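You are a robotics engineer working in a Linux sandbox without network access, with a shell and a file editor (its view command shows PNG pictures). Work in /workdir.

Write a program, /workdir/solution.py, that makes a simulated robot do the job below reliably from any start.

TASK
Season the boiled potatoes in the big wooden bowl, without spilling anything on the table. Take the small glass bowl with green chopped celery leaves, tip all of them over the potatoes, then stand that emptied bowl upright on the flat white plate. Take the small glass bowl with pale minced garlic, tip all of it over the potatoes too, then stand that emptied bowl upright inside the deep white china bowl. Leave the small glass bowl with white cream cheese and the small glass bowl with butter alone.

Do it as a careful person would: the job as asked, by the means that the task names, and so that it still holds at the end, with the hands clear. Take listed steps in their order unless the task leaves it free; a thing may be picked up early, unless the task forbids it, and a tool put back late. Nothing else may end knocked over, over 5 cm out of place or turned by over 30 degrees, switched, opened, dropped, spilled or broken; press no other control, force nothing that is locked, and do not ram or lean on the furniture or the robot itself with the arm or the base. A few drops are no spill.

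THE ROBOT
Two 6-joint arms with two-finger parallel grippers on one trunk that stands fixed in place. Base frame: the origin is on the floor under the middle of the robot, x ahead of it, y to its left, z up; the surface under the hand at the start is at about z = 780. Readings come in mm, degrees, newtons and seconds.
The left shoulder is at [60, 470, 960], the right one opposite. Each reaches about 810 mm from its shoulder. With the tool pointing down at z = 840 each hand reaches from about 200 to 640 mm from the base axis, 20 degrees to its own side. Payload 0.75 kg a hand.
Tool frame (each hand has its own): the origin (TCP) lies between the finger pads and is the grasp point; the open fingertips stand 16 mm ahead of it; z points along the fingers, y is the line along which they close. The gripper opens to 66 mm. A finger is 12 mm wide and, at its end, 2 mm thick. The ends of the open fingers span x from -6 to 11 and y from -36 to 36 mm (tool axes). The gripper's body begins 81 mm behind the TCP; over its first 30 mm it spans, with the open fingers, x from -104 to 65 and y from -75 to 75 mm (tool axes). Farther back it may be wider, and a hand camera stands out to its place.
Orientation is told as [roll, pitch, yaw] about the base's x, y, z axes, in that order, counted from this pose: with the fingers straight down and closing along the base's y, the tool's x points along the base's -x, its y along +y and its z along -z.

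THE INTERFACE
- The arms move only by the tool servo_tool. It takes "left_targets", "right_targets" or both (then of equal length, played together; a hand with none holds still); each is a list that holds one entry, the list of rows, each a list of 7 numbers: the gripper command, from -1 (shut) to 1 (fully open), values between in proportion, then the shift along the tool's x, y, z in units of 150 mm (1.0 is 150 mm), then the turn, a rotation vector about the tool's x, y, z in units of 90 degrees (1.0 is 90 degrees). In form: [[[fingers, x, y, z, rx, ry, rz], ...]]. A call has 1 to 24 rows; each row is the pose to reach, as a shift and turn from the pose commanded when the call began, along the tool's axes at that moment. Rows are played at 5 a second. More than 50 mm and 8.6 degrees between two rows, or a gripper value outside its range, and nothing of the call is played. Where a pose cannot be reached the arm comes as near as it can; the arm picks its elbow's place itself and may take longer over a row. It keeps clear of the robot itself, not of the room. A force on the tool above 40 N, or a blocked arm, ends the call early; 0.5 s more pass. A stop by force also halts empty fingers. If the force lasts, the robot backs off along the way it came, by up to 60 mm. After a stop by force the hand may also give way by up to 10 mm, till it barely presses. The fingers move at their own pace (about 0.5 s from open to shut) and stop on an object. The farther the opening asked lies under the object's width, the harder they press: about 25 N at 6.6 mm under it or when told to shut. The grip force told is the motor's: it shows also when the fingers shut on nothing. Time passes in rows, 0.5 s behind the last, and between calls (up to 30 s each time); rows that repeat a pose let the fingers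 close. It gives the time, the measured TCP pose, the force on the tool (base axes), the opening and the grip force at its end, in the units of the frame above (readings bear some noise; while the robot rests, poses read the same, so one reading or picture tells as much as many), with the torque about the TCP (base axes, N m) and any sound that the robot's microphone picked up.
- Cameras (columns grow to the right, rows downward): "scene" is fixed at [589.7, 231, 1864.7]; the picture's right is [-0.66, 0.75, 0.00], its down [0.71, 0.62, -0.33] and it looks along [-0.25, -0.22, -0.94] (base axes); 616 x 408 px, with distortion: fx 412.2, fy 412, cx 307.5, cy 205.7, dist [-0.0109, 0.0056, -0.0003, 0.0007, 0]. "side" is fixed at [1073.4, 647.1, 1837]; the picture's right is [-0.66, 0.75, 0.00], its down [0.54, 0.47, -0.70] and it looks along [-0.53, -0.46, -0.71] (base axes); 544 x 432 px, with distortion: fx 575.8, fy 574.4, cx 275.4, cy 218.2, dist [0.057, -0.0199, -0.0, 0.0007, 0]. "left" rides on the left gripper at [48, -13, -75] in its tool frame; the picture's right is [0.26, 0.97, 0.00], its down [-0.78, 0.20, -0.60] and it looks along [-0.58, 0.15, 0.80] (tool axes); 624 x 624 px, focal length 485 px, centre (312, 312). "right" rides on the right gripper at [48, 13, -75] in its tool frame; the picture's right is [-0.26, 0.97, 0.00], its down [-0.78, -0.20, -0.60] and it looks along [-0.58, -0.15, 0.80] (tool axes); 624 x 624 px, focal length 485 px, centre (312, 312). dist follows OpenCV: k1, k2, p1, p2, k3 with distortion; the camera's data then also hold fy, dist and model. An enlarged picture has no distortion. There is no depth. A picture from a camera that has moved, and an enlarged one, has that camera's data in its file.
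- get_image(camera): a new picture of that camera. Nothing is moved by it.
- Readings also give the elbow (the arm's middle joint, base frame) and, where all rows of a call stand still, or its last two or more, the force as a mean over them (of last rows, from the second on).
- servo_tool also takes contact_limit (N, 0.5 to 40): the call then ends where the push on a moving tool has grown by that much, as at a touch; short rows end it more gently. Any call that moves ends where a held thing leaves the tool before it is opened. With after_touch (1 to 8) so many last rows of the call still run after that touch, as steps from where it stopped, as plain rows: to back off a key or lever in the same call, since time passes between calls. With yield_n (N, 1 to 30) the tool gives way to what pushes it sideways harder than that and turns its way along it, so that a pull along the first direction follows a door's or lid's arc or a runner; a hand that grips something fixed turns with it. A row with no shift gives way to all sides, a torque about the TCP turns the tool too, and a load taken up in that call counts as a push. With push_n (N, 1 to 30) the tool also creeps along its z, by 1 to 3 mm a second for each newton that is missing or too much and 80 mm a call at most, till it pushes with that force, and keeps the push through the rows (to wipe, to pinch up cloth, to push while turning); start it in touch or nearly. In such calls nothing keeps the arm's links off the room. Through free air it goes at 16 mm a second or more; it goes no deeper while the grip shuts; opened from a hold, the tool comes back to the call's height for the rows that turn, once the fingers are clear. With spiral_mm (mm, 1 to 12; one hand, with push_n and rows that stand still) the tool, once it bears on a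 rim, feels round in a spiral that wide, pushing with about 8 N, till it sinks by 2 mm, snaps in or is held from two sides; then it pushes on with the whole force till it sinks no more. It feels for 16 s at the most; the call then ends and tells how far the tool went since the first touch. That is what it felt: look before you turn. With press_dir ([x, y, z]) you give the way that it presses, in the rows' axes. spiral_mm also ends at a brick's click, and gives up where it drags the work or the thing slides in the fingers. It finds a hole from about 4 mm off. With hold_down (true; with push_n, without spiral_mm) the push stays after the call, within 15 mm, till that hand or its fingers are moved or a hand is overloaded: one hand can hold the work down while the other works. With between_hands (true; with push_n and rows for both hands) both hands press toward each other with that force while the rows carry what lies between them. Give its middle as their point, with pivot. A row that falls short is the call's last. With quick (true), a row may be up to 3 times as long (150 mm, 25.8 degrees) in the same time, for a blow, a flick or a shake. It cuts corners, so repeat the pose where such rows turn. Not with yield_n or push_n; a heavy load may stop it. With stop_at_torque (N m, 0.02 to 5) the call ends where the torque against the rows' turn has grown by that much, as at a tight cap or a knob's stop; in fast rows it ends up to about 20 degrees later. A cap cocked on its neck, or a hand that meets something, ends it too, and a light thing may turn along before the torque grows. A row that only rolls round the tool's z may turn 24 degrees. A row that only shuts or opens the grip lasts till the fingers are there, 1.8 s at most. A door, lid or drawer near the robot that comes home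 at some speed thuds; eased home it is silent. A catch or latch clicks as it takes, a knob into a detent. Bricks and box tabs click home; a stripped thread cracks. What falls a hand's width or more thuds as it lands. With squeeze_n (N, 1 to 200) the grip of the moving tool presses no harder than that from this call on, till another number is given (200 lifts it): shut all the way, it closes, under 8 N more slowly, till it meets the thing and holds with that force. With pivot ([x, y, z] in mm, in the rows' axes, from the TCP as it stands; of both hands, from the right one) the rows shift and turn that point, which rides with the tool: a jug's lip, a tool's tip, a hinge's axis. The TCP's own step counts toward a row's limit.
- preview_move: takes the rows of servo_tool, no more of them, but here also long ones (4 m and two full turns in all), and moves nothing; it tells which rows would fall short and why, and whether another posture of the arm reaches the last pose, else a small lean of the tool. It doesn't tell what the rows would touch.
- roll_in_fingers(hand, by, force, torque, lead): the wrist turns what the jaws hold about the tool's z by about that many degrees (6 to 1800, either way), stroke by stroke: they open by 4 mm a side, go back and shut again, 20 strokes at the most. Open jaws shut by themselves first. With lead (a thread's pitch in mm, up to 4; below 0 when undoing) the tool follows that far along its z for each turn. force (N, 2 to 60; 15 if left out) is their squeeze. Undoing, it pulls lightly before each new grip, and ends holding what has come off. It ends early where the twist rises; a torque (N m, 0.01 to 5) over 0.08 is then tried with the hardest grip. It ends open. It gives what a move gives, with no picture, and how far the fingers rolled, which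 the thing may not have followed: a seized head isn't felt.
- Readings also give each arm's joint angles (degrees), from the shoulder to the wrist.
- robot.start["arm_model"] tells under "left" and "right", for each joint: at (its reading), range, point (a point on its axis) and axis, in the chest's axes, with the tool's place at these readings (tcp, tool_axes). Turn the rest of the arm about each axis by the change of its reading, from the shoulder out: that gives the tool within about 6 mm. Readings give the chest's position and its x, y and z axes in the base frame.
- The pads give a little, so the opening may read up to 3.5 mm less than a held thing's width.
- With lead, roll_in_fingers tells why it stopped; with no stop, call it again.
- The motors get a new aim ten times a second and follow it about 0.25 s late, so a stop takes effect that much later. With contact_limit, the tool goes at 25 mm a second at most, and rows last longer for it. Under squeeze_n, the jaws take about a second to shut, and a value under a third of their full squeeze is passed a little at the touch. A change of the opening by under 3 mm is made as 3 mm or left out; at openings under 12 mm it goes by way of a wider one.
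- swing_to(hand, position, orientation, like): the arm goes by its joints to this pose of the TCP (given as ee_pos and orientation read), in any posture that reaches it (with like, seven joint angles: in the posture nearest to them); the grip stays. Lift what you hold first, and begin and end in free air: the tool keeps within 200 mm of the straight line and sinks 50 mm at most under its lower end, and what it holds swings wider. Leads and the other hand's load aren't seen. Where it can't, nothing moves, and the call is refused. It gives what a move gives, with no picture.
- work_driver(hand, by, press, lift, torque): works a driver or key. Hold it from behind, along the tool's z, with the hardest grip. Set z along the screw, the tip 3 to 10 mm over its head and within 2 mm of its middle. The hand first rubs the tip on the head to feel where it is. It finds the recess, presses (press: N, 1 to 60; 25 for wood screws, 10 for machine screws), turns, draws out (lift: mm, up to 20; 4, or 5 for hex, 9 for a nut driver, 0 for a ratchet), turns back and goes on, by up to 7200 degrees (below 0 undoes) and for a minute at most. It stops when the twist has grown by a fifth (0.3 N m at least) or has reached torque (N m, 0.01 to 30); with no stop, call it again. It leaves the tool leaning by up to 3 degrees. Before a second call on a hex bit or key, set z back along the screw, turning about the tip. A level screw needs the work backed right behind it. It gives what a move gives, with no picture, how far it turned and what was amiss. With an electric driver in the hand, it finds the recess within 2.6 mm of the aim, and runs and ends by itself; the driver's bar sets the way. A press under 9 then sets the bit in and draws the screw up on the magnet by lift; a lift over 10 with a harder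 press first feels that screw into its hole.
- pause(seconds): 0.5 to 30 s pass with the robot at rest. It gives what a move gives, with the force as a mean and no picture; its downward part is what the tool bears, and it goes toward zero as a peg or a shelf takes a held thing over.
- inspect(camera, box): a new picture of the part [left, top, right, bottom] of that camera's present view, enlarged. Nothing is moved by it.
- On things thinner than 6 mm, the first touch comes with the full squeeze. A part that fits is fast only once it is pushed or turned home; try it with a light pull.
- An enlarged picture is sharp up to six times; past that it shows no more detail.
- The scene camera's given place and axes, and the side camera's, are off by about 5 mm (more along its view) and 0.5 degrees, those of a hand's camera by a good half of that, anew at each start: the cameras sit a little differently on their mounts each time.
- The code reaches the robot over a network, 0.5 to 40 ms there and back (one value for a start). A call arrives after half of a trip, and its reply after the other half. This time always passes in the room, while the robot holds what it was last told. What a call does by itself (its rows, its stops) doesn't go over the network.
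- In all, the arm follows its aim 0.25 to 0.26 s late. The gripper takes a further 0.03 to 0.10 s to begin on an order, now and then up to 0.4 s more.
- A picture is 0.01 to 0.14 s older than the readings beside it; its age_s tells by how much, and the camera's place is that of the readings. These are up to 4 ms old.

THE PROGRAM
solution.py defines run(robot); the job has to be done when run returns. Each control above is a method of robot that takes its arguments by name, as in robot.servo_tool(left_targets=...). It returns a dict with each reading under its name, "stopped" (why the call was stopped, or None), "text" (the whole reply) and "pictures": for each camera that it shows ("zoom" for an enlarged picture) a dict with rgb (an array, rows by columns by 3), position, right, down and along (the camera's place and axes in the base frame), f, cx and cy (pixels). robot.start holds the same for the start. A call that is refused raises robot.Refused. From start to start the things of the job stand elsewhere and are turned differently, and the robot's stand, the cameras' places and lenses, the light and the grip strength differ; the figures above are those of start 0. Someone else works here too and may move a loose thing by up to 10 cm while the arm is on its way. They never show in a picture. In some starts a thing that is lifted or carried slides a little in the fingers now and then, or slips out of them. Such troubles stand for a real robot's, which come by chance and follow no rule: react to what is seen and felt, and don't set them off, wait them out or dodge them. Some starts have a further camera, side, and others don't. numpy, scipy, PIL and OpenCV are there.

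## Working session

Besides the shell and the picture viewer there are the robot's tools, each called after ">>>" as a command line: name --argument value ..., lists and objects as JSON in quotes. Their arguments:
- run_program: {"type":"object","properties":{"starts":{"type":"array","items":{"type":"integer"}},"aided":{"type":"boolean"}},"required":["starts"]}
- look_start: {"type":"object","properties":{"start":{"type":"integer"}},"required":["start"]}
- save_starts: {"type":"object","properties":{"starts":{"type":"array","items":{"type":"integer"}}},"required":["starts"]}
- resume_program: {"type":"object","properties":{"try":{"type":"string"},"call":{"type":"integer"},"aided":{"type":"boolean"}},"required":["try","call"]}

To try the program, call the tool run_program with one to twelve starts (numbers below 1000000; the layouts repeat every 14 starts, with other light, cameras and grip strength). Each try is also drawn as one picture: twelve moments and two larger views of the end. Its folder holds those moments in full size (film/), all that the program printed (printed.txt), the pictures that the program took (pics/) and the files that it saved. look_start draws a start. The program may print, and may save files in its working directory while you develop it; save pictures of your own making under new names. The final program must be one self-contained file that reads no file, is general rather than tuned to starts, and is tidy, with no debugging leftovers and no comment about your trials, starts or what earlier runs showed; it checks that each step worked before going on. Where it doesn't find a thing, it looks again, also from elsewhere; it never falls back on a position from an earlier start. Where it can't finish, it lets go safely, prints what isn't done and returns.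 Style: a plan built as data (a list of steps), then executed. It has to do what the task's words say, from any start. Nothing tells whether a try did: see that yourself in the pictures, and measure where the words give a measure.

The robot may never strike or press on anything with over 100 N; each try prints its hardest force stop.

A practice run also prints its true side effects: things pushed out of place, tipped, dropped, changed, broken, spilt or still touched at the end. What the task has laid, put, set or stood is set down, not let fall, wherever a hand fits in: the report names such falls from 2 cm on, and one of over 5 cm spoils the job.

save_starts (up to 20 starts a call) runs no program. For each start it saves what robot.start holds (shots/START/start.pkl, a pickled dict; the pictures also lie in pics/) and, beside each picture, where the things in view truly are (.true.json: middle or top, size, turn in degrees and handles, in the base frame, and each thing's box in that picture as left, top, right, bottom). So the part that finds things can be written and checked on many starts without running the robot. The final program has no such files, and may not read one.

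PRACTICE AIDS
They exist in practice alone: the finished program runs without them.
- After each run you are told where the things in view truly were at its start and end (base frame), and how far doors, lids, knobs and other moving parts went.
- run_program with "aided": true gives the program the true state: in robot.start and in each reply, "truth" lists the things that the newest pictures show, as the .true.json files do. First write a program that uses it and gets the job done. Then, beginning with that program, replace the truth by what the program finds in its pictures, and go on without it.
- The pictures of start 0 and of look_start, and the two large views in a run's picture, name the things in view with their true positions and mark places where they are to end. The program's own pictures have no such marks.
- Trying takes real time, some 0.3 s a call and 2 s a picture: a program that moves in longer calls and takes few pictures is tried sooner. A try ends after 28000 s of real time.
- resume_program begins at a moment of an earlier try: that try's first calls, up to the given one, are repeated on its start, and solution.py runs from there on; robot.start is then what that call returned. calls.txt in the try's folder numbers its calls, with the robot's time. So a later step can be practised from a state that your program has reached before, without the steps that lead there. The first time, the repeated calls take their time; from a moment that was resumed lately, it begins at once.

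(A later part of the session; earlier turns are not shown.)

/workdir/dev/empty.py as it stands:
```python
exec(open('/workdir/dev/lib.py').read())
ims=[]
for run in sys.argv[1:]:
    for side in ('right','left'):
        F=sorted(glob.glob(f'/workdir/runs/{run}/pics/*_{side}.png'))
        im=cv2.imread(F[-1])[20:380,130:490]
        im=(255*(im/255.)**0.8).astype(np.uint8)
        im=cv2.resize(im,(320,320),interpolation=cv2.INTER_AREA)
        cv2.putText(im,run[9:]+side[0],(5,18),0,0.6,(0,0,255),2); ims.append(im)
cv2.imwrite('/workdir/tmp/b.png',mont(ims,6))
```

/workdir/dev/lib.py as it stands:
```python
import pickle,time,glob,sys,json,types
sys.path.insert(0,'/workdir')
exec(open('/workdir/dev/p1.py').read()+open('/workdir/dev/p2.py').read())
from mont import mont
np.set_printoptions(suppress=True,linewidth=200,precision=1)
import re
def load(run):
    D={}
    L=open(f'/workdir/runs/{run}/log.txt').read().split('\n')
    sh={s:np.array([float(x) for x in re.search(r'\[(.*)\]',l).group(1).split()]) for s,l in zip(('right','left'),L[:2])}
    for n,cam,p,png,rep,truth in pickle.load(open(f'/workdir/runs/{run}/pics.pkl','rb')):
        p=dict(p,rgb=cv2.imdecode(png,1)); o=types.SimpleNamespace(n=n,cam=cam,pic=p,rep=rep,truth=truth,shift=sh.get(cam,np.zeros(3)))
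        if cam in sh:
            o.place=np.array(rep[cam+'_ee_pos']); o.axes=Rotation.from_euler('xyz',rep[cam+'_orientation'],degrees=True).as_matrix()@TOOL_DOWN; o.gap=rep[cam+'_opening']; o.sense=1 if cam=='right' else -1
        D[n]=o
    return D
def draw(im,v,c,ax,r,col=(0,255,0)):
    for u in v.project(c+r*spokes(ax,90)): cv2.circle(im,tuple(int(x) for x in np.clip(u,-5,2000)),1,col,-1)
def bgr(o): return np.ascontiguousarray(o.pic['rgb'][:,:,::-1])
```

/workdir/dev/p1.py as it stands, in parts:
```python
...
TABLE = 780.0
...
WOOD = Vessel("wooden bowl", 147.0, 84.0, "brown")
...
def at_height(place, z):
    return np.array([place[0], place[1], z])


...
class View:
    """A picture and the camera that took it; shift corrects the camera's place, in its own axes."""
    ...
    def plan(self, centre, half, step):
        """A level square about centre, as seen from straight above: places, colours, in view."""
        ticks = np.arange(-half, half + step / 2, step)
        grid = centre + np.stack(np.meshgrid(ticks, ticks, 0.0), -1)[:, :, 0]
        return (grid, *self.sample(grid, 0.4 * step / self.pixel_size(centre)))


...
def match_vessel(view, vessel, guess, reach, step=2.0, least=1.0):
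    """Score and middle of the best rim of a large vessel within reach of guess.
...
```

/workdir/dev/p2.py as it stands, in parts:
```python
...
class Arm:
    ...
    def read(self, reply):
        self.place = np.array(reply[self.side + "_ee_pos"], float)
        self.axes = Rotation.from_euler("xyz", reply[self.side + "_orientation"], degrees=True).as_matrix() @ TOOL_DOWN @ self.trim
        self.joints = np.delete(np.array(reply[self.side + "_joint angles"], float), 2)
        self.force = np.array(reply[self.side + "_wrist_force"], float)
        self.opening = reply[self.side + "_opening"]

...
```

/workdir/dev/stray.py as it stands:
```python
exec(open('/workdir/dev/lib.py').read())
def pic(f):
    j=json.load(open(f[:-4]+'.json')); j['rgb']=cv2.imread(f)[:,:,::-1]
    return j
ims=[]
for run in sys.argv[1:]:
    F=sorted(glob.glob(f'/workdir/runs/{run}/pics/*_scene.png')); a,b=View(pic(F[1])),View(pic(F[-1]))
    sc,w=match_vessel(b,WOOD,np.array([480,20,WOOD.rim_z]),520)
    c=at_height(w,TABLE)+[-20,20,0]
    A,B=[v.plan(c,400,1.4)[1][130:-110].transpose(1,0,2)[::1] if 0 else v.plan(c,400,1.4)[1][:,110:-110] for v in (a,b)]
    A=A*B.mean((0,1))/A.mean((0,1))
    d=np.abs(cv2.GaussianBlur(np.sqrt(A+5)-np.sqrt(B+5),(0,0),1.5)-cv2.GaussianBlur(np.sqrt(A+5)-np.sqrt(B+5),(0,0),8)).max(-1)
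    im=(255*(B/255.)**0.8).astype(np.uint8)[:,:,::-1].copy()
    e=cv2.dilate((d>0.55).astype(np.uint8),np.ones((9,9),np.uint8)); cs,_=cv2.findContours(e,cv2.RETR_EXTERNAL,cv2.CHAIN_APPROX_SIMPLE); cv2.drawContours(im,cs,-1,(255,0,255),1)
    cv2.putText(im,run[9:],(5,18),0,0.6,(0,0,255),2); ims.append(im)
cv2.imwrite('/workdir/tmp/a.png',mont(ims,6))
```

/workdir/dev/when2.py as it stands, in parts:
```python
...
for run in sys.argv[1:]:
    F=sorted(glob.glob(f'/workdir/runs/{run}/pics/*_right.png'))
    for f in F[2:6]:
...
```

>>> run_program --starts '[112,113,114,115,116,117,118,119,120,121,122,123]'

```text
start 112: the program ran to its end; ended at 176 s after 103 calls; force stops 0; side effects: none; picture: runs/081_start112/film.png
truly, at the start (base frame, mm): small glass bowl middle [550.0, -230.0, 801.0], turned -90.0 degrees; wooden bowl middle [530.0, 0.0, 822.0], turned -90.0 degrees; side plate middle [388.0, -296.0, 790.0], turned 93.0 degrees; small glass bowl middle [541.0, 316.0, 801.0], turned -7.0 degrees; serving dish middle [371.0, 265.0, 814.0], turned 61.0 degrees; serving spoon middle [434.0, -4.0, 845.0], turned -134.0 degrees; potato piece middle [457.0, 11.0, 798.0], turned -89.0 degrees; potato piece middle [487.0, -60.0, 800.0], turned -90.0 degrees; potato piece middle [481.0, -3.0, 815.0], turned -97.0 degrees; potato piece middle [472.0, -20.0, 798.0], turned -93.0 degrees; potato piece middle [471.0, 25.0, 795.0], turned -89.0 degrees; potato piece middle [509.0, -40.0, 814.0], turned -89.0 degrees; potato piece middle [504.0, -75.0, 801.0], turned -92.0 degrees; potato piece middle [494.0, -38.0, 794.0], turned -98.0 degrees; potato piece middle [520.0, 45.0, 814.0], turned -86.0 degrees; potato piece middle [531.0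, -61.0, 814.0], turned -83.0 degrees
truly, at the end (base frame, mm): small glass bowl middle [386.0, -290.0, 807.0], turned -72.0 degrees; wooden bowl middle [530.0, 0.0, 822.0], turned -90.0 degrees; side plate middle [388.0, -296.0, 790.0], turned 93.0 degrees; small glass bowl middle [380.0, 261.0, 809.0], turned -36.0 degrees; serving dish middle [372.0, 265.0, 814.0], turned 66.0 degrees; teaspoon middle [620.0, 700.0, 787.0], turned -78.0 degrees; dish cloth middle [601.0, -701.0, 769.0], its own corners [[434.0, -573.0, 769.0], [471.0, -858.0, 769.0], [759.0, -825.0, 769.0], [721.0, -540.0, 770.0]], 100% lying open
truly, parts that move: kitchen scale tare button slides from 0 (shut) to 2 (open) mm: -0 at the start, -0 to -0 on the way, -0 at the end
Both bowls are emptied over the potatoes and stand in their places.

start 113: the program ran to its end; ended at 217 s after 134 calls; force stops 0; side effects: none; picture: runs/081_start113/film.png
truly, at the start (base frame, mm): small glass bowl middle [500.0, -230.0, 801.0], turned -90.0 degrees; wooden bowl middle [480.0, 0.0, 822.0], turned -90.0 degrees; side plate middle [345.0, -240.0, 790.0], turned -90.0 degrees; small glass bowl middle [490.0, 230.0, 801.0], turned -90.0 degrees; serving dish middle [330.0, 312.0, 814.0], turned -25.0 degrees; serving spoon middle [384.0, -4.0, 845.0], turned -134.0 degrees; potato piece middle [407.0, 11.0, 798.0], turned -89.0 degrees; potato piece middle [431.0, -3.0, 815.0], turned -97.0 degrees; potato piece middle [437.0, -60.0, 800.0], turned -90.0 degrees; potato piece middle [422.0, -20.0, 798.0], turned -93.0 degrees; potato piece middle [459.0, -40.0, 814.0], turned -89.0 degrees; potato piece middle [421.0, 25.0, 795.0], turned -89.0 degrees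; potato piece middle [454.0, -75.0, 801.0], turned -92.0 degrees; potato piece middle [470.0, 45.0, 814.0], turned -86.0 degrees; potato piece middle [444.0, -38.0, 794.0], turned -98.0 degrees; potato piece middle [481.0, -61.0, 814.0], turned -83.0 degrees
truly, at the end (base frame, mm): small glass bowl middle [335.0, -234.0, 807.0], turned -53.0 degrees; wooden bowl middle [480.0, 0.0, 822.0], turned -90.0 degrees; side plate middle [345.0, -240.0, 790.0], turned -90.0 degrees; small glass bowl middle [324.0, 323.0, 809.0], turned -32.0 degrees; serving dish middle [326.0, 314.0, 814.0], turned -23.0 degrees; teaspoon middle [570.0, 700.0, 787.0], turned -78.0 degrees; dish cloth middle [551.0, -701.0, 769.0], its own corners [[384.0, -573.0, 769.0], [421.0, -858.0, 769.0], [709.0, -825.0, 769.0], [671.0, -540.0, 770.0]], 100% lying open; kitchen scale tare button middle [679.0, 635.0, 799.0], slid to -0.0 (shut 0.0, open 2.0)
truly, parts that move: kitchen scale tare button slides from 0 (shut) to 2 (open) mm: -0 at the start, -0 to -0 on the way, -0 at the end; salt spout flap turns from 0 (shut) to 55 (open) degrees: -0 at the start, -0 to -0 on the way, -0 at the end
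Trouble: the right arm was stopped: stopped in row 1 (right hand): the held thing left the tool; the commanded pose is now the measured one.
Both bowls are emptied over the potatoes and stand in their places.

start 114: the program ran to its end; ended at 175 s after 102 calls; force stops 0; side effects: none; picture: runs/081_start114/film.png
truly, at the start (base frame, mm): small glass bowl middle [550.0, -230.0, 801.0], turned -90.0 degrees; wooden bowl middle [530.0, 0.0, 822.0], turned -90.0 degrees; side plate middle [372.0, -261.0, 790.0], turned -89.0 degrees; small glass bowl middle [543.0, 277.0, 801.0], turned -84.0 degrees; serving dish middle [358.0, 255.0, 814.0], turned 161.0 degrees; serving spoon middle [434.0, -4.0, 845.0], turned -134.0 degrees; potato piece middle [457.0, 11.0, 798.0], turned -89.0 degrees; potato piece middle [481.0, -2.0, 815.0], turned -97.0 degrees; potato piece middle [471.0, 25.0, 795.0], turned -89.0 degrees; potato piece middle [473.0, -19.0, 798.0], turned -93.0 degrees; potato piece middle [520.0, 45.0, 814.0], turned -86.0 degrees; potato piece middle [502.0, 24.0, 797.0], turned -91.0 degrees; potato piece middle [513.0, 0.0, 811.0], turned -85.0 degrees; potato piece middle [509.0, -40.0, 814.0], turned -89.0 degrees; potato piece middle [534.0, 22.0, 809.0], turned -97.0 degrees; potato piece middle [528.0, 42.0, 796.0], turned -89.0 degrees
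truly, at the end (base frame, mm): small glass bowl middle [378.0, -270.0, 807.0], turned -62.0 degrees; wooden bowl middle [530.0, 0.0, 822.0], turned -90.0 degrees; side plate middle [372.0, -261.0, 790.0], turned -89.0 degrees; small glass bowl middle [359.0, 253.0, 809.0], turned -121.0 degrees; serving dish middle [353.0, 260.0, 814.0], turned 161.0 degrees; teaspoon middle [620.0, 700.0, 787.0], turned -78.0 degrees; dish cloth middle [601.0, -701.0, 769.0], its own corners [[434.0, -573.0, 769.0], [471.0, -857.0, 769.0], [759.0, -825.0, 769.0], [721.0, -540.0, 770.0]], 100% lying open
Both bowls are emptied over the potatoes and stand in their places.

start 115: the program ran to its end; ended at 170 s after 101 calls; force stops 0; side effects: none; picture: runs/081_start115/film.png
truly, at the start (base frame, mm): small glass bowl middle [550.0, -230.0, 801.0], turned -90.0 degrees; wooden bowl middle [530.0, 0.0, 822.0], turned -90.0 degrees; side plate middle [395.0, -240.0, 790.0], turned -90.0 degrees; small glass bowl middle [545.0, 264.0, 801.0], turned 3.0 degrees; serving dish middle [366.0, 296.0, 814.0], turned -111.0 degrees; serving spoon middle [434.0, -4.0, 845.0], turned -134.0 degrees; potato piece middle [457.0, 11.0, 798.0], turned -89.0 degrees; potato piece middle [481.0, -2.0, 815.0], turned -97.0 degrees; potato piece middle [520.0, 45.0, 814.0], turned -86.0 degrees; potato piece middle [473.0, -19.0, 798.0], turned -93.0 degrees; potato piece middle [502.0, 24.0, 797.0], turned -91.0 degrees; potato piece middle [513.0, 0.0, 811.0], turned -85.0 degrees; potato piece middle [509.0, -40.0, 814.0], turned -89.0 degrees; potato piece middle [534.0, 22.0, 809.0], turned -97.0 degrees; dish cloth middle [601.0, -701.0, 769.0], its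 own corners [[434.0, -573.0, 769.0], [471.0, -857.0, 769.0], [759.0, -825.0, 769.0], [721.0, -540.0, 770.0]], 100% lying open; potato piece middle [487.0, -59.0, 800.0], turned -90.0 degrees
truly, at the end (base frame, mm): small glass bowl middle [400.0, -251.0, 807.0], turned -71.0 degrees; wooden bowl middle [530.0, 0.0, 822.0], turned -90.0 degrees; side plate middle [395.0, -240.0, 790.0], turned -90.0 degrees; small glass bowl middle [371.0, 304.0, 809.0], turned 2.0 degrees; serving dish middle [365.0, 302.0, 814.0], turned -107.0 degrees; dish cloth middle [601.0, -701.0, 769.0], its own corners [[434.0, -573.0, 769.0], [471.0, -857.0, 769.0], [759.0, -825.0, 769.0], [721.0, -540.0, 770.0]], 100% lying open
truly, parts that move: salt spout flap turns from 0 (shut) to 55 (open) degrees: -0 at the start, -0 to -0 on the way, -0 at the end
Both bowls are emptied over the potatoes and stand in their places.

start 116: the program ran to its end; ended at 175 s after 100 calls; force stops 0; side effects: none; picture: runs/081_start116/film.png
truly, at the start (base frame, mm): small glass bowl middle [500.0, -230.0, 801.0], turned -90.0 degrees; wooden bowl middle [480.0, 0.0, 822.0], turned -90.0 degrees; side plate middle [345.0, -240.0, 790.0], turned -90.0 degrees; small glass bowl middle [477.0, 334.0, 801.0], turned -54.0 degrees; serving dish middle [307.0, 306.0, 814.0], turned 73.0 degrees; serving spoon middle [384.0, -4.0, 845.0], turned -134.0 degrees; potato piece middle [431.0, -2.0, 815.0], turned -97.0 degrees; potato piece middle [407.0, 11.0, 798.0], turned -89.0 degrees; potato piece middle [423.0, -19.0, 798.0], turned -93.0 degrees; potato piece middle [437.0, -59.0, 800.0], turned -90.0 degrees; potato piece middle [459.0, -40.0, 814.0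], turned -89.0 degrees; potato piece middle [454.0, -75.0, 801.0], turned -92.0 degrees; potato piece middle [432.0, 5.0, 796.0], turned -92.0 degrees; potato piece middle [444.0, -38.0, 794.0], turned -98.0 degrees; potato piece middle [463.0, 0.0, 811.0], turned -85.0 degrees; potato piece middle [421.0, 25.0, 795.0], turned -89.0 degrees
truly, at the end (base frame, mm): small glass bowl middle [352.0, -247.0, 807.0], turned -57.0 degrees; wooden bowl middle [480.0, 0.0, 822.0], turned -90.0 degrees; side plate middle [345.0, -240.0, 790.0], turned -90.0 degrees; small glass bowl middle [301.0, 303.0, 809.0], turned -10.0 degrees; serving dish middle [304.0, 304.0, 814.0], turned 70.0 degrees; teaspoon middle [570.0, 700.0, 787.0], turned -78.0 degrees; dish cloth middle [551.0, -701.0, 769.0], its own corners [[384.0, -573.0, 769.0], [421.0, -857.0, 769.0], [709.0, -825.0, 769.0], [671.0, -540.0, 770.0]], 100% lying open; kitchen scale tare button middle [679.0, 635.0, 799.0], slid to -0.0 (shut 0.0, open 2.0)
truly, parts that move: kitchen scale tare button slides from 0 (shut) to 2 (open) mm: -0 at the start, -0 to -0 on the way, -0 at the end; salt spout flap turns from 0 (shut) to 55 (open) degrees: -0 at the start, -0 to -0 on the way, -0 at the end
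Both bowls are emptied over the potatoes and stand in their places.

start 117: the program ran to its end; ended at 170 s after 97 calls; force stops 0; side effects: none; picture: runs/081_start117/film.png
truly, at the start (base frame, mm): small glass bowl middle [500.0, -180.0, 801.0], turned -90.0 degrees; wooden bowl middle [480.0, 50.0, 822.0], turned -90.0 degrees; side plate middle [345.0, -190.0, 790.0], turned -90.0 degrees; small glass bowl middle [478.0, 346.0, 801.0], turned 94.0 degrees; serving dish middle [319.0, 395.0, 814.0], turned -16.0 degrees; serving spoon middle [384.0, 46.0, 845.0], turned -134.0 degrees; potato piece middle [437.0, -10.0, 800.0], turned -90.0 degrees; potato piece middle [431.0, 47.0, 815.0], turned -97.0 degrees; potato piece middle [459.0, 10.0, 814.0], turned -89.0 degrees; potato piece middle [423.0, 30.0, 798.0], turned -93.0 degrees; potato piece middle [454.0, -25.0, 801.0], turned -92.0 degrees; potato piece middle [407.0, 61.0, 798.0], turned -89.0 degrees; potato piece middle [470.0, 95.0, 814.0], turned -86.0 degrees; potato piece middle [444.0, 12.0, 794.0], turned -98.0 degrees; potato piece middle [481.0, -11.0, 814.0], turned -83.0 degrees; potato piece middle [489.0, -43.0, 807.0], turned -90.0 degrees
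truly, at the end (base frame, mm): small glass bowl middle [356.0, -200.0, 807.0], turned -73.0 degrees; wooden bowl middle [480.0, 50.0, 822.0], turned -90.0 degrees; side plate middle [345.0, -190.0, 790.0], turned -90.0 degrees; small glass bowl middle [325.0, 398.0, 809.0], turned 83.0 degrees; serving dish middle [317.0, 394.0, 814.0], turned -17.0 degrees; dish cloth middle [551.0, -651.0, 769.0], its own corners [[384.0, -523.0, 769.0], [421.0, -808.0, 769.0], [709.0, -775.0, 769.0], [671.0, -490.0, 770.0]], 100% lying open; teaspoon middle [570.0, 750.0, 787.0], turned -78.0 degrees
Both bowls are emptied over the potatoes and stand in their places.

start 118: the program ran to its end; ended at 177 s after 104 calls; force stops 0; side effects: none; picture: runs/081_start118/film.png
truly, at the start (base frame, mm): small glass bowl middle [550.0, -180.0, 801.0], turned -90.0 degrees; wooden bowl middle [530.0, 50.0, 822.0], turned -90.0 degrees; side plate middle [395.0, -190.0, 790.0], turned -90.0 degrees; small glass bowl middle [534.0, 372.0, 801.0], turned -26.0 degrees; serving dish middle [361.0, 325.0, 814.0], turned -64.0 degrees; serving spoon middle [434.0, 46.0, 845.0], turned -134.0 degrees; potato piece middle [481.0, 48.0, 815.0], turned -97.0 degrees; potato piece middle [457.0, 61.0, 798.0], turned -89.0 degrees; potato piece middle [487.0, -9.0, 800.0], turned -90.0 degrees; potato piece middle [473.0, 31.0, 798.0], turned -93.0 degrees; potato piece middle [509.0, 10.0, 814.0], turned -89.0 degrees; potato piece middle [504.0, -25.0, 801.0], turned -92.0 degrees; potato piece middle [494.0, 12.0, 794.0], turned -98.0 degrees; potato piece middle [471.0, 75.0, 795.0], turned -89.0 degrees; potato piece middle [498.0, 29.0, 794.0], turned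 -89.0 degrees; potato piece middle [531.0, -11.0, 814.0], turned -83.0 degrees
truly, at the end (base frame, mm): small glass bowl middle [389.0, -192.0, 807.0], turned -75.0 degrees; wooden bowl middle [530.0, 50.0, 822.0], turned -90.0 degrees; side plate middle [395.0, -190.0, 790.0], turned -90.0 degrees; small glass bowl middle [357.0, 323.0, 809.0], turned -52.0 degrees; serving dish middle [354.0, 329.0, 814.0], turned -64.0 degrees; dish cloth middle [601.0, -651.0, 769.0], its own corners [[434.0, -523.0, 769.0], [471.0, -807.0, 769.0], [759.0, -775.0, 769.0], [721.0, -490.0, 770.0]], 100% lying open; teaspoon middle [620.0, 750.0, 787.0], turned -78.0 degrees
truly, parts that move: kitchen scale tare button slides from 0 (shut) to 2 (open) mm: -0 at the start, -0 to -0 on the way, -0 at the end
Both bowls are emptied over the potatoes and stand in their places.

start 119: the program ran to its end; ended at 225 s after 141 calls; force stops 0; side effects: none; picture: runs/081_start119/film.png
truly, at the start (base frame, mm): small glass bowl middle [600.0, -230.0, 801.0], turned -90.0 degrees; wooden bowl middle [580.0, 0.0, 822.0], turned -90.0 degrees; side plate middle [445.0, -240.0, 790.0], turned -90.0 degrees; small glass bowl middle [588.0, 363.0, 801.0], turned -141.0 degrees; serving dish middle [407.0, 279.0, 814.0], turned -162.0 degrees; serving spoon middle [484.0, -4.0, 845.0], turned -134.0 degrees; potato piece middle [507.0, 11.0, 798.0], turned -89.0 degrees; potato piece middle [521.0, 25.0, 795.0], turned -89.0 degrees; potato piece middle [522.0, -20.0, 798.0], turned -93.0 degrees; potato piece middle [531.0, -3.0, 815.0], turned -97.0 degrees; potato piece middle [537.0, -60.0, 800.0], turned -90.0 degrees; potato piece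 middle [570.0, 45.0, 814.0], turned -86.0 degrees; potato piece middle [559.0, -40.0, 814.0], turned -89.0 degrees; potato piece middle [554.0, -75.0, 801.0], turned -92.0 degrees; potato piece middle [544.0, -38.0, 794.0], turned -98.0 degrees; potato piece middle [552.0, 24.0, 797.0], turned -91.0 degrees
truly, at the end (base frame, mm): small glass bowl middle [429.0, -255.0, 807.0], turned -82.0 degrees; wooden bowl middle [580.0, 0.0, 822.0], turned -90.0 degrees; side plate middle [445.0, -240.0, 790.0], turned -90.0 degrees; small glass bowl middle [416.0, 288.0, 809.0], turned -174.0 degrees; serving dish middle [408.0, 287.0, 814.0], turned -156.0 degrees; dish cloth middle [651.0, -701.0, 769.0], its own corners [[484.0, -573.0, 769.0], [521.0, -858.0, 769.0], [809.0, -825.0, 769.0], [771.0, -540.0, 770.0]], 100% lying open
Trouble: the celery bowl has slid in the fingers.
Both bowls are emptied over the potatoes and stand in their places.

start 120: the program ran to its end; ended at 170 s after 102 calls; force stops 0; side effects: none; picture: runs/081_start120/film.png
truly, at the start (base frame, mm): small glass bowl middle [600.0, -180.0, 801.0], turned -90.0 degrees; wooden bowl middle [580.0, 50.0, 822.0], turned -90.0 degrees; side plate middle [445.0, -190.0, 790.0], turned -90.0 degrees; small glass bowl middle [593.0, 293.0, 801.0], turned -13.0 degrees; serving dish middle [410.0, 364.0, 814.0], turned 73.0 degrees; serving spoon middle [484.0, 46.0, 845.0], turned -134.0 degrees; potato piece middle [537.0, -10.0, 800.0], turned -90.0 degrees; potato piece middle [523.0, 30.0, 798.0], turned -93.0 degrees; potato piece middle [507.0, 61.0, 798.0], turned -89.0 degrees; potato piece middle [531.0, 47.0, 815.0], turned -97.0 degrees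; potato piece middle [554.0, -25.0, 801.0], turned -92.0 degrees; potato piece middle [559.0, 10.0, 814.0], turned -89.0 degrees; potato piece middle [544.0, 12.0, 794.0], turned -98.0 degrees; potato piece middle [548.0, 28.0, 794.0], turned -89.0 degrees; potato piece middle [581.0, -11.0, 814.0], turned -83.0 degrees; potato piece middle [589.0, -43.0, 807.0], turned -90.0 degrees
truly, at the end (base frame, mm): small glass bowl middle [441.0, -186.0, 807.0], turned -80.0 degrees; wooden bowl middle [580.0, 50.0, 822.0], turned -90.0 degrees; side plate middle [445.0, -190.0, 790.0], turned -90.0 degrees; small glass bowl middle [401.0, 357.0, 809.0], turned -33.0 degrees; serving dish middle [401.0, 366.0, 814.0], turned 74.0 degrees; dish cloth middle [651.0, -651.0, 769.0], its own corners [[484.0, -523.0, 769.0], [521.0, -808.0, 769.0], [809.0, -775.0, 769.0], [771.0, -490.0, 770.0]], 100% lying open
Both bowls are emptied over the potatoes and stand in their places.

start 121: the program ran to its end; ended at 171 s after 102 calls; force stops 0; side effects: none; picture: runs/081_start121/film.png
truly, at the start (base frame, mm): small glass bowl middle [550.0, -230.0, 801.0], turned -90.0 degrees; wooden bowl middle [530.0, 0.0, 822.0], turned -90.0 degrees; side plate middle [395.0, -240.0, 790.0], turned -90.0 degrees; small glass bowl middle [530.0, 257.0, 801.0], turned 130.0 degrees; serving dish middle [380.0, 240.0, 814.0], turned -90.0 degrees; serving spoon middle [434.0, -4.0, 845.0], turned -134.0 degrees; potato piece middle [487.0, -60.0, 800.0], turned -90.0 degrees; potato piece middle [457.0, 11.0, 798.0], turned -89.0 degrees; potato piece middle [481.0, -3.0, 815.0], turned -97.0 degrees; potato piece middle [472.0, -20.0, 798.0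], turned -93.0 degrees; potato piece middle [509.0, -40.0, 814.0], turned -89.0 degrees; potato piece middle [504.0, -75.0, 801.0], turned -92.0 degrees; potato piece middle [471.0, 25.0, 795.0], turned -89.0 degrees; potato piece middle [494.0, -38.0, 794.0], turned -98.0 degrees; potato piece middle [520.0, 45.0, 814.0], turned -86.0 degrees; potato piece middle [531.0, -61.0, 814.0], turned -83.0 degrees
truly, at the end (base frame, mm): small glass bowl middle [386.0, -245.0, 807.0], turned -64.0 degrees; wooden bowl middle [530.0, 0.0, 822.0], turned -90.0 degrees; side plate middle [395.0, -240.0, 790.0], turned -90.0 degrees; small glass bowl middle [372.0, 236.0, 809.0], turned 112.0 degrees; serving dish middle [374.0, 245.0, 814.0], turned -89.0 degrees; teaspoon middle [620.0, 700.0, 787.0], turned -78.0 degrees; dish cloth middle [601.0, -701.0, 769.0], its own corners [[434.0, -573.0, 769.0], [471.0, -858.0, 769.0], [759.0, -825.0, 769.0], [721.0, -540.0, 770.0]], 100% lying open
truly, parts that move: kitchen scale tare button slides from 0 (shut) to 2 (open) mm: -0 at the start, -0 to -0 on the way, -0 at the end
Both bowls are emptied over the potatoes and stand in their places.

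start 122: the program ran to its end; ended at 170 s after 105 calls; force stops 0; side effects: none; picture: runs/081_start122/film.png
truly, at the start (base frame, mm): small glass bowl middle [600.0, -230.0, 801.0], turned -90.0 degrees; wooden bowl middle [580.0, 0.0, 822.0], turned -90.0 degrees; side plate middle [426.0, -287.0, 790.0], turned -102.0 degrees; small glass bowl middle [584.0, 313.0, 801.0], turned 74.0 degrees; serving dish middle [417.0, 321.0, 814.0], turned 1.0 degrees; serving spoon middle [484.0, -4.0, 845.0], turned -134.0 degrees; potato piece middle [507.0, 11.0, 798.0], turned -89.0 degrees; potato piece middle [531.0, -3.0, 815.0], turned -97.0 degrees; potato piece middle [521.0, 25.0, 795.0], turned -89.0 degrees; potato piece middle [522.0, -20.0, 798.0], turned -93.0 degrees; potato piece middle [570.0, 45.0, 814.0], turned -86.0 degrees; potato piece middle [552.0, 24.0, 797.0], turned -91.0 degrees; potato piece middle [563.0, 0.0, 811.0], turned -85.0 degrees; potato piece middle [559.0, -40.0, 814.0], turned -89.0 degrees; potato piece middle [548.0, -22.0, 794.0], turned -89.0 degrees; potato piece middle [537.0, -60.0, 800.0], turned -90.0 degrees
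truly, at the end (base frame, mm): small glass bowl middle [420.0, -284.0, 807.0], turned -69.0 degrees; wooden bowl middle [580.0, 0.0, 822.0], turned -90.0 degrees; side plate middle [426.0, -287.0, 790.0], turned -102.0 degrees; small glass bowl middle [416.0, 323.0, 809.0], turned 72.0 degrees; serving dish middle [411.0, 326.0, 814.0], turned 2.0 degrees; teaspoon middle [670.0, 700.0, 787.0], turned -78.0 degrees; dish cloth middle [651.0, -701.0, 769.0], its own corners [[484.0, -573.0, 769.0], [521.0, -858.0, 769.0], [809.0, -825.0, 769.0], [771.0, -540.0, 770.0]], 100% lying open
truly, parts that move: kitchen scale tare button slides from 0 (shut) to 2 (open) mm: -0 at the start, -0 to -0 on the way, -0 at the end
Both bowls are emptied over the potatoes and stand in their places.

start 123: the program ran to its end; ended at 175 s after 105 calls; force stops 0; side effects: none; picture: runs/081_start123/film.png
truly, at the start (base frame, mm): small glass bowl middle [600.0, -180.0, 801.0], turned -90.0 degrees; wooden bowl middle [580.0, 50.0, 822.0], turned -90.0 degrees; side plate middle [445.0, -190.0, 790.0], turned -90.0 degrees; small glass bowl middle [590.0, 359.0, 801.0], turned -176.0 degrees; serving dish middle [428.0, 317.0, 814.0], turned -56.0 degrees; serving spoon middle [484.0, 46.0, 845.0], turned -134.0 degrees; potato piece middle [507.0, 61.0, 798.0], turned -89.0 degrees; potato piece middle [531.0, 47.0, 815.0], turned -97.0 degrees; potato piece middle [521.0, 75.0, 795.0], turned -89.0 degrees; potato piece middle [537.0, -10.0, 800.0], turned -90.0 degrees; potato piece middle [523.0, 30.0, 798.0], turned -93.0 degrees; potato piece middle [554.0, -25.0, 801.0], turned -92.0 degrees; potato piece middle [559.0, 10.0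, 814.0], turned -89.0 degrees; potato piece middle [570.0, 95.0, 814.0], turned -86.0 degrees; potato piece middle [544.0, 12.0, 794.0], turned -98.0 degrees; potato piece middle [552.0, 74.0, 797.0], turned -91.0 degrees
truly, at the end (base frame, mm): small glass bowl middle [449.0, -201.0, 807.0], turned -80.0 degrees; wooden bowl middle [580.0, 50.0, 822.0], turned -90.0 degrees; side plate middle [445.0, -190.0, 790.0], turned -90.0 degrees; small glass bowl middle [427.0, 312.0, 809.0], turned 168.0 degrees; serving dish middle [423.0, 319.0, 814.0], turned -56.0 degrees; dish cloth middle [651.0, -651.0, 769.0], its own corners [[484.0, -523.0, 769.0], [521.0, -808.0, 769.0], [809.0, -775.0, 769.0], [771.0, -490.0, 770.0]], 100% lying open; teaspoon middle [670.0, 750.0, 787.0], turned -78.0 degrees
truly, parts that move: kitchen scale tare button slides from 0 (shut) to 2 (open) mm: -0 at the start, -0 to -0 on the way, -0 at the end
Both bowls are emptied over the potatoes and stand in their places.
```

```bash
cd /workdir && R=$(cd runs; ls -d 081_*); python3 dev/specks.py $R ; cp tmp/a.png tmp/specks.png; python3 dev/stray.py $R; python3 dev/empty.py $R; sed -n 1,60p runs/081_start113/calls.txt | cut -c1-160
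```

```text
081_start112 []
081_start113 []
081_start114 [([146.0, -58.0], 0.1)]
081_start115 [([247.0, -222.0], 0.24)]
081_start116 []
081_start117 []
081_start118 []
081_start119 []
081_start120 []
081_start121 []
081_start122 [([154.0, -52.0], 0.1)]
081_start123 [([122.0, -254.0], 0.21)]
1 6.0 s servo_tool
2 10.6 s servo_tool
3 10.6 s get_image
4 11.7 s get_image
5 11.8 s inspect
6 17.3 s servo_tool
7 19.2 s servo_tool
8 19.2 s get_image
9 21.3 s servo_tool
10 22.2 s servo_tool
11 22.2 s get_image
12 23.3 s servo_tool
13 24.2 s servo_tool
14 24.2 s get_image
15 25.9 s servo_tool
16 26.6 s servo_tool
17 28.8 s servo_tool
18 30.0 s servo_tool
19 30.7 s servo_tool
20 32.6 s servo_tool
21 32.6 s get_image
22 39.2 s servo_tool
23 39.2 s get_image
24 39.3 s get_image
25 44.7 s servo_tool
26 50.0 s servo_tool
27 53.2 s servo_tool
28 55.5 s servo_tool
29 60.8 s servo_tool
30 65.8 s servo_tool
31 69.2 s servo_tool
32 69.2 s get_image
33 70.6 s servo_tool
34 71.9 s servo_tool
35 72.9 s servo_tool
36 73.6 s servo_tool
37 74.3 s servo_tool
38 75.5 s servo_tool
39 76.3 s servo_tool
40 77.0 s servo_tool
41 77.7 s servo_tool
42 79.2 s servo_tool
43 80.7 s servo_tool
44 82.8 s servo_tool
45 84.0 s servo_tool
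46 89.3 s servo_tool
47 92.0 s servo_tool
48 92.0 s get_image
49 93.0 s get_image
50 93.1 s inspect
51 98.5 s servo_tool
52 101.0 s servo_tool
53 101.0 s get_image
54 103.1 s servo_tool
55 104.0 s servo_tool
56 104.0 s get_image
57 105.1 s servo_tool
58 106.0 s servo_tool
59 106.0 s get_image
60 107.7 s servo_tool
```

View /workdir/tmp/a.png

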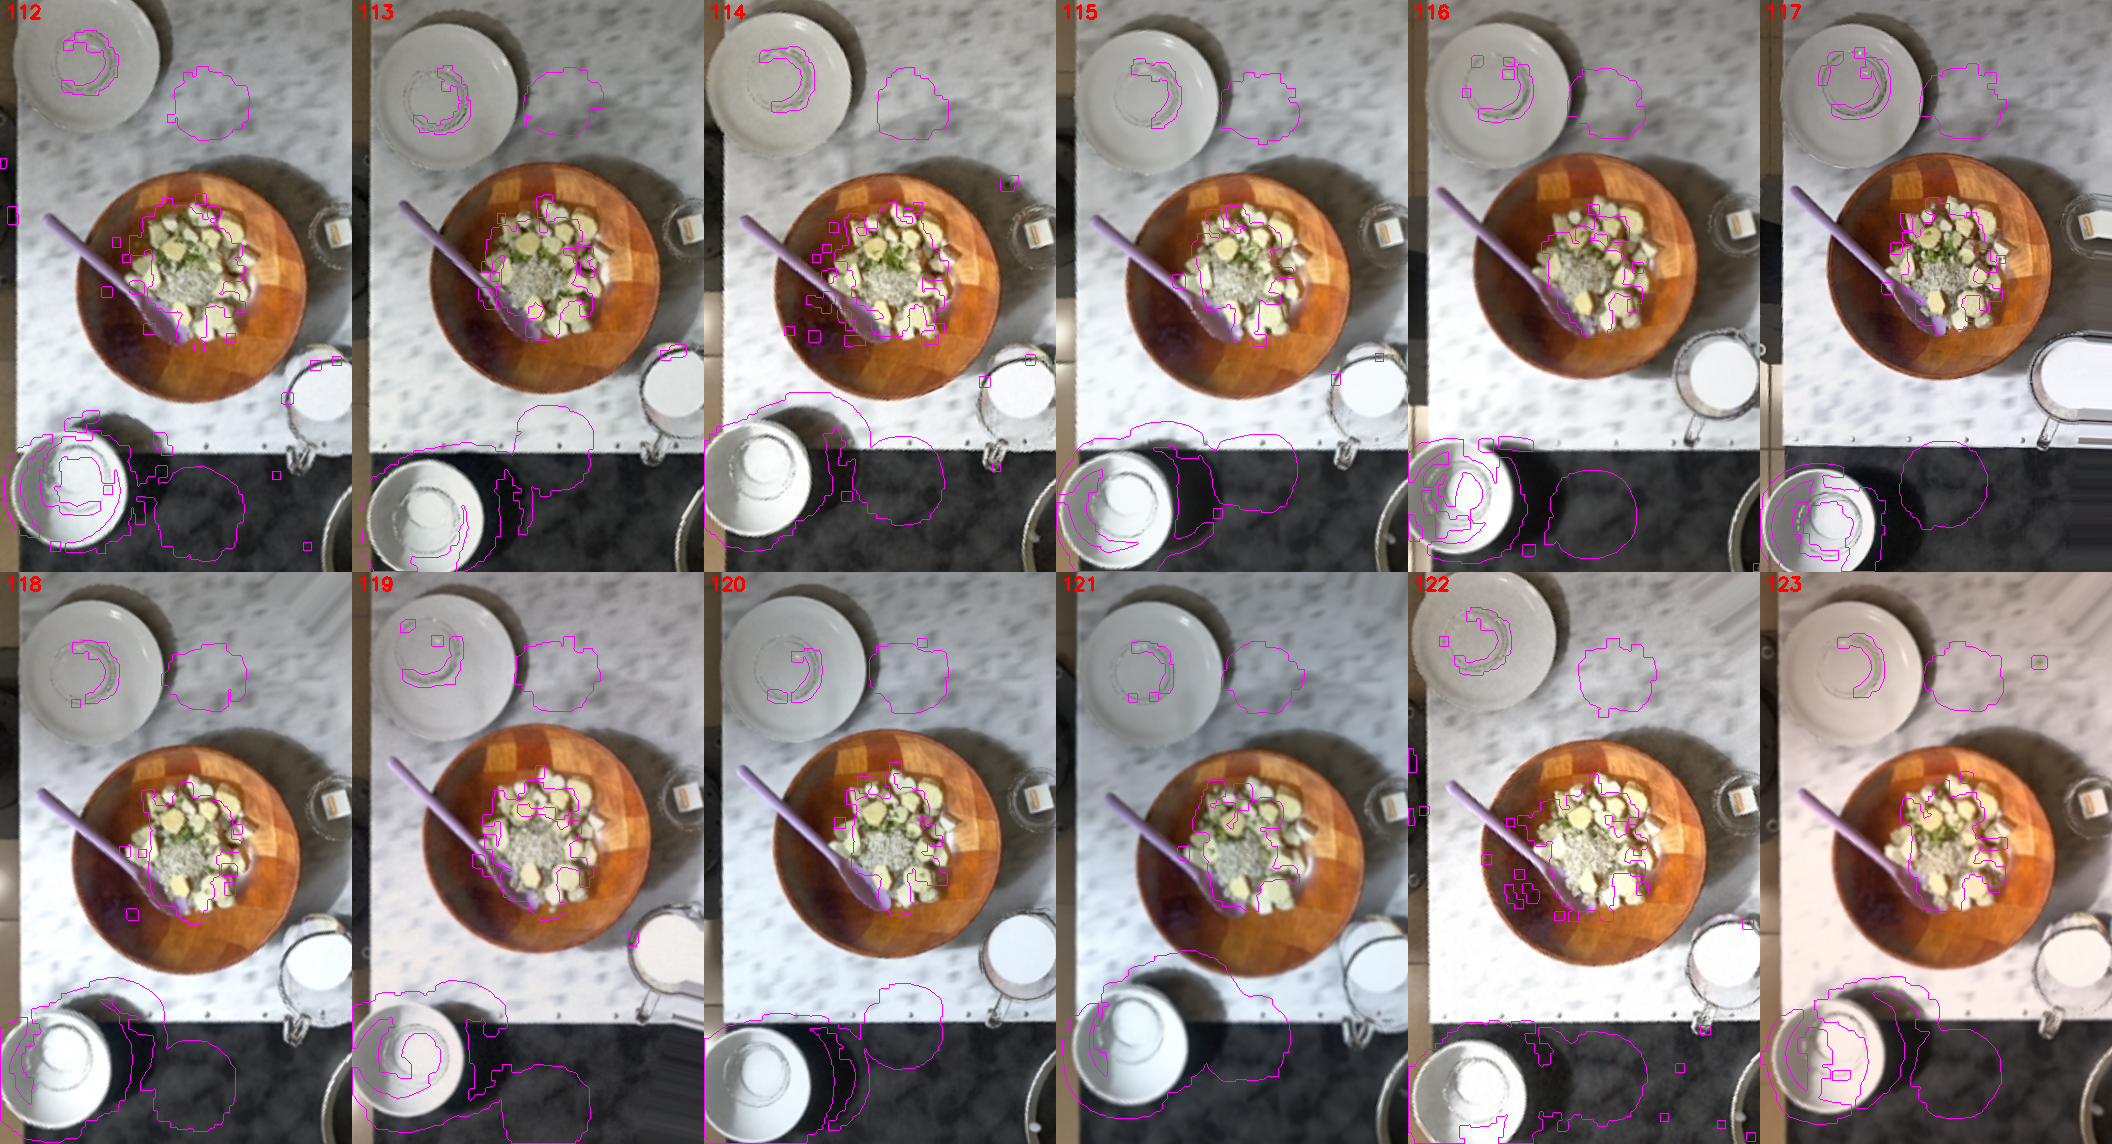

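View /workdir/tmp/b.png

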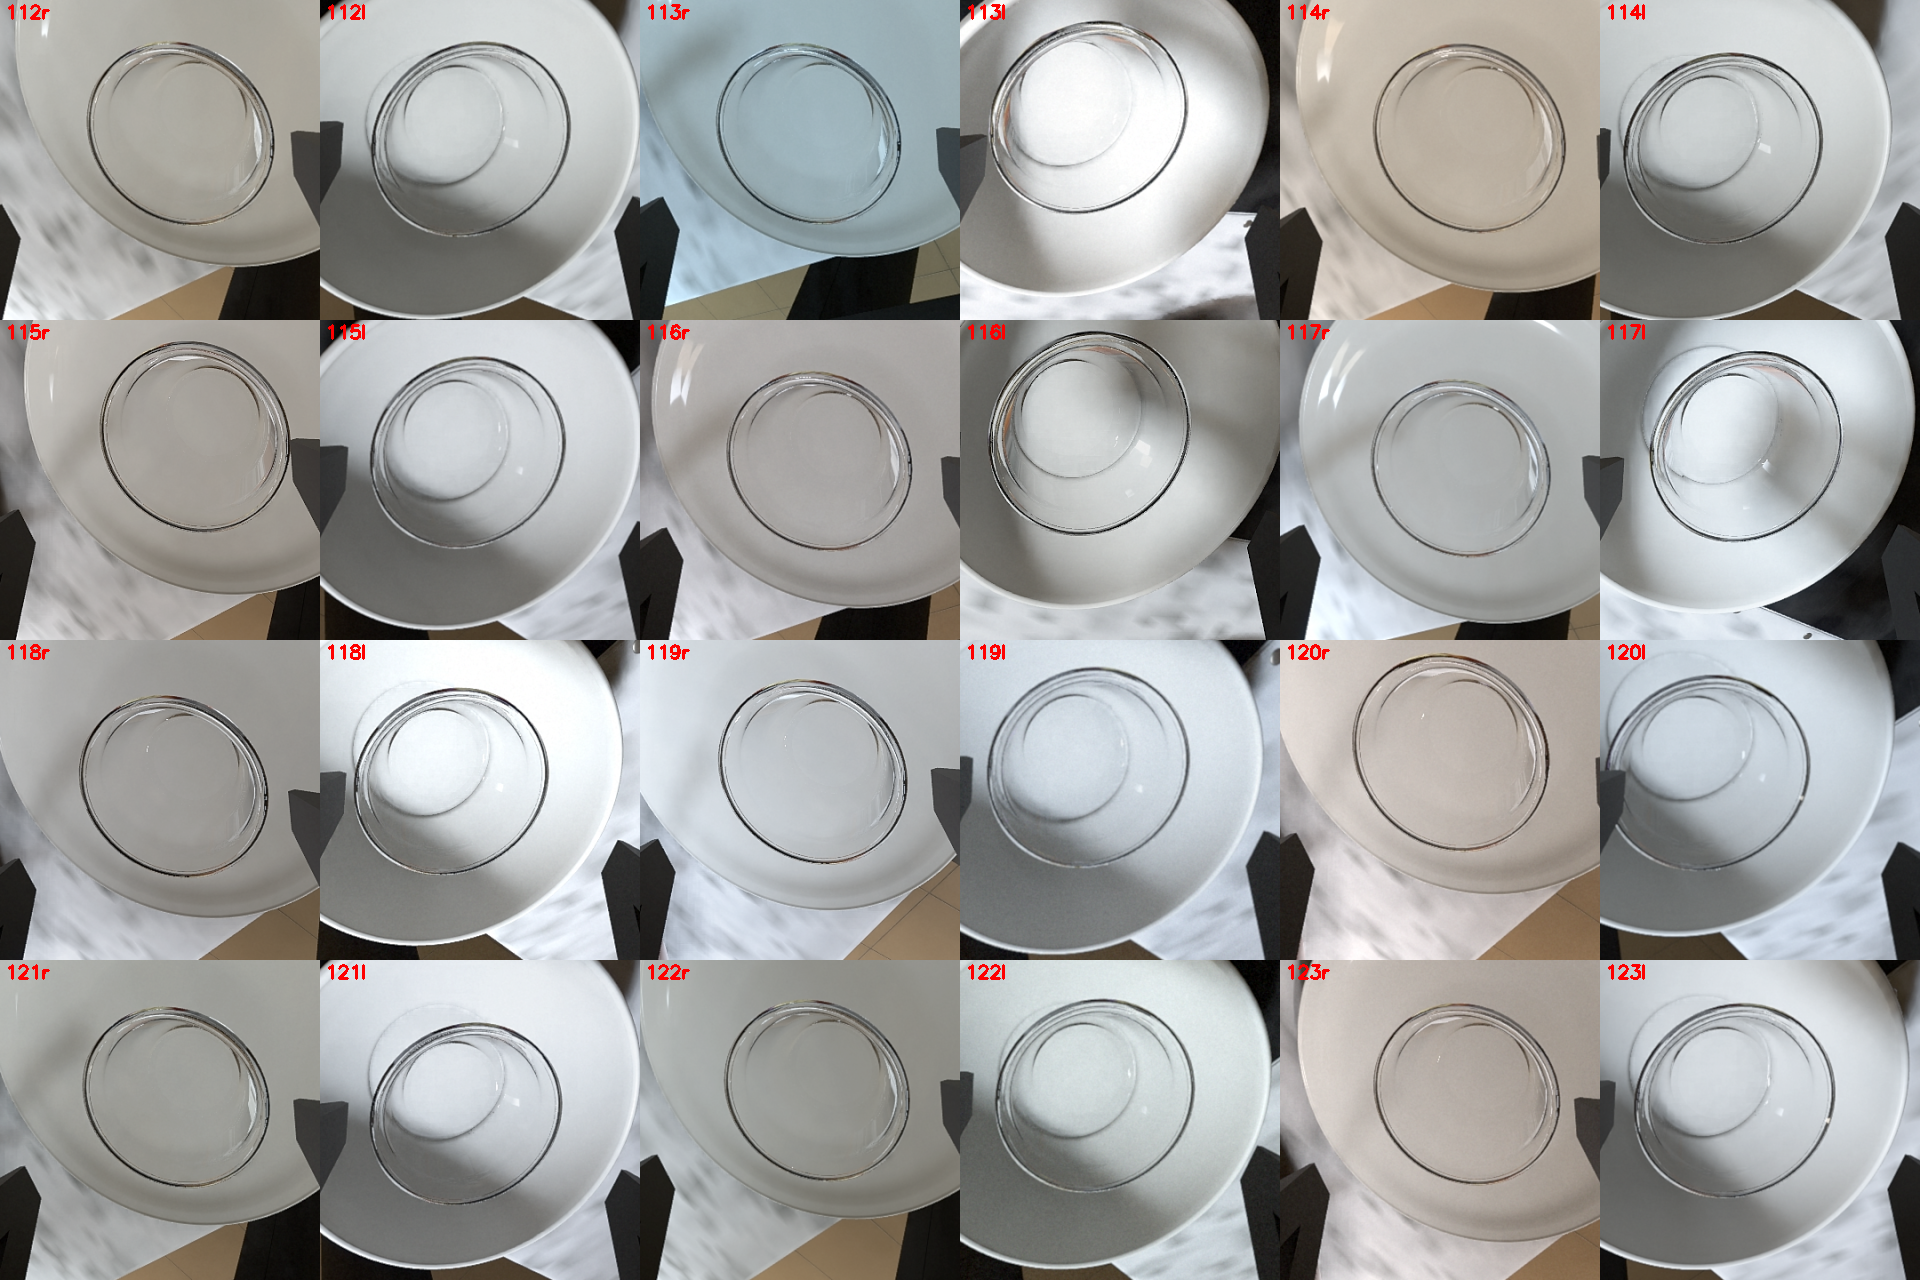

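View /workdir/tmp/specks.png

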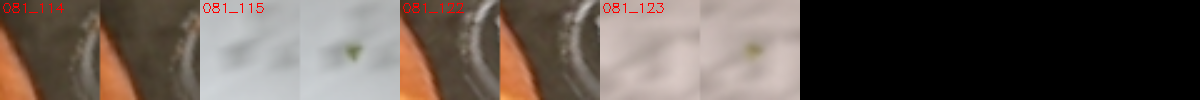

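```bash
cd /workdir && cat dev/crop.py; cat dev/when3.py | head -40; ls runs/081_start123/pics | head -60; ls runs/081_start123/film
```

```text
exec(open('/workdir/dev/lib.py').read())
def pic(f):
    j=json.load(open(f[:-4]+'.json')); j['rgb']=cv2.imread(f)[:,:,::-1]
    return j
ims=[]
for arg in sys.argv[1:]:
    run,x,y,h=arg.split(':'); x,y,h=float(x),float(y),float(h)
    F=sorted(glob.glob(f'/workdir/runs/{run}/pics/*_scene.png')); a,b=View(pic(F[1])),View(pic(F[-1]))
    sc,w=match_vessel(a,WOOD,np.array([480,20,WOOD.rim_z]),520)
    c=at_height(w,TABLE)+[x,y,0]
    im=np.vstack([v.plan(c,h,h/150)[1] for v in (a,b)]); im=(255*(im/255.)**0.8).astype(np.uint8)[:,:,::-1].copy()
    cv2.putText(im,run[9:],(5,18),0,0.6,(0,0,255),2); ims.append(im)
cv2.imwrite('/workdir/tmp/a.png',np.hstack(ims))
exec(open('/workdir/dev/lib.py').read())
def pic(f):
    j=json.load(open(f[:-4]+'.json')); j['rgb']=cv2.imread(f)[:,:,::-1]
    return j
ims=[]
for run in sys.argv[1:]:
    f=sorted(glob.glob(f'/workdir/runs/{run}/pics/*_scene.png'))[-1]
    b=View(pic(f))
    sc,w=match_vessel(b,WOOD,np.array([480,20,WOOD.rim_z]),520)
    c=at_height(w,TABLE)+[60,-230,0]
    B=b.plan(c,170,1.0)[1]
    im=(255*(B/255.)**0.8).astype(np.uint8)[:,:,::-1].copy()
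    cv2.putText(im,run+' '+f[-13:-10],(5,18),0,0.6,(0,0,255),2); ims.append(im)
cv2.imwrite('/workdir/tmp/a.png',mont(ims,5))
000_left.json
000_left.png
000_right.json
000_right.png
000_scene.json
000_scene.png
000_side.json
000_side.png
004_scene.json
004_scene.png
005_scene.json
005_scene.png
006_zoom.json
006_zoom.png
007_zoom.json
007_zoom.png
011_right.json
011_right.png
015_right.json
015_right.png
018_right.json
018_right.png
026_right.json
026_right.png
029_right.json
029_right.png
030_scene.json
030_scene.png
042_right.json
042_right.png
061_right.json
061_right.png
065_scene.json
065_scene.png
066_scene.json
066_scene.png
067_zoom.json
067_zoom.png
068_zoom.json
068_zoom.png
072_left.json
072_left.png
075_left.json
075_left.png
079_left.json
079_left.png
085_left.json
085_left.png
088_left.json
088_left.png
089_scene.json
089_scene.png
100_left.json
100_left.png
119_left.json
119_left.png
122_scene.json
122_scene.png
123_scene.json
123_scene.png
00_0s.png
01_12s.png
02_29s.png
03_46s.png
04_69s.png
05_85s.png
06_94s.png
07_112s.png
08_130s.png
09_158s.png
10_175s.png
11_175s.png
```

```bash
cd /workdir && cat > dev/when4.py <<'E'
exec(open('/workdir/dev/lib.py').read())
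def pic(f):
    j=json.load(open(f[:-4]+'.json')); j['rgb']=cv2.imread(f)[:,:,::-1]
    return j
rows=[]
for arg in sys.argv[1:]:
    run,x,y=arg.split(':'); x,y=float(x),float(y)
    F=sorted(glob.glob(f'/workdir/runs/{run}/pics/*_scene.png')); a=View(pic(F[1]))
    sc,w=match_vessel(a,WOOD,np.array([480,20,WOOD.rim_z]),520)
    c=at_height(w,TABLE)+[x,y,0]; ims=[]
    G=sorted(glob.glob(f'/workdir/runs/{run}/pics/*_scene.png')+glob.glob(f'/workdir/runs/{run}/pics/*_right.png'))[2:]
    for f in G[:11]:
        v=View(pic(f)); g,im,ok=v.plan(c,60,0.7); im=im*ok[...,None]
        im=(255*(im/255.)**0.8).astype(np.uint8)[:,:,::-1].copy(); cv2.putText(im,run[9:]+' '+f[-13:-4],(2,14),0,0.45,(0,0,255),1); ims.append(im)
    while len(ims)<11: ims.append(ims[0]*0)
    rows.append(np.hstack(ims))
cv2.imwrite('/workdir/tmp/a.png',np.vstack(rows))
E
python3 dev/when4.py 081_start114:145:-140 081_start115:247:-222 081_start123:122:-254
```

```text
(no output)
```

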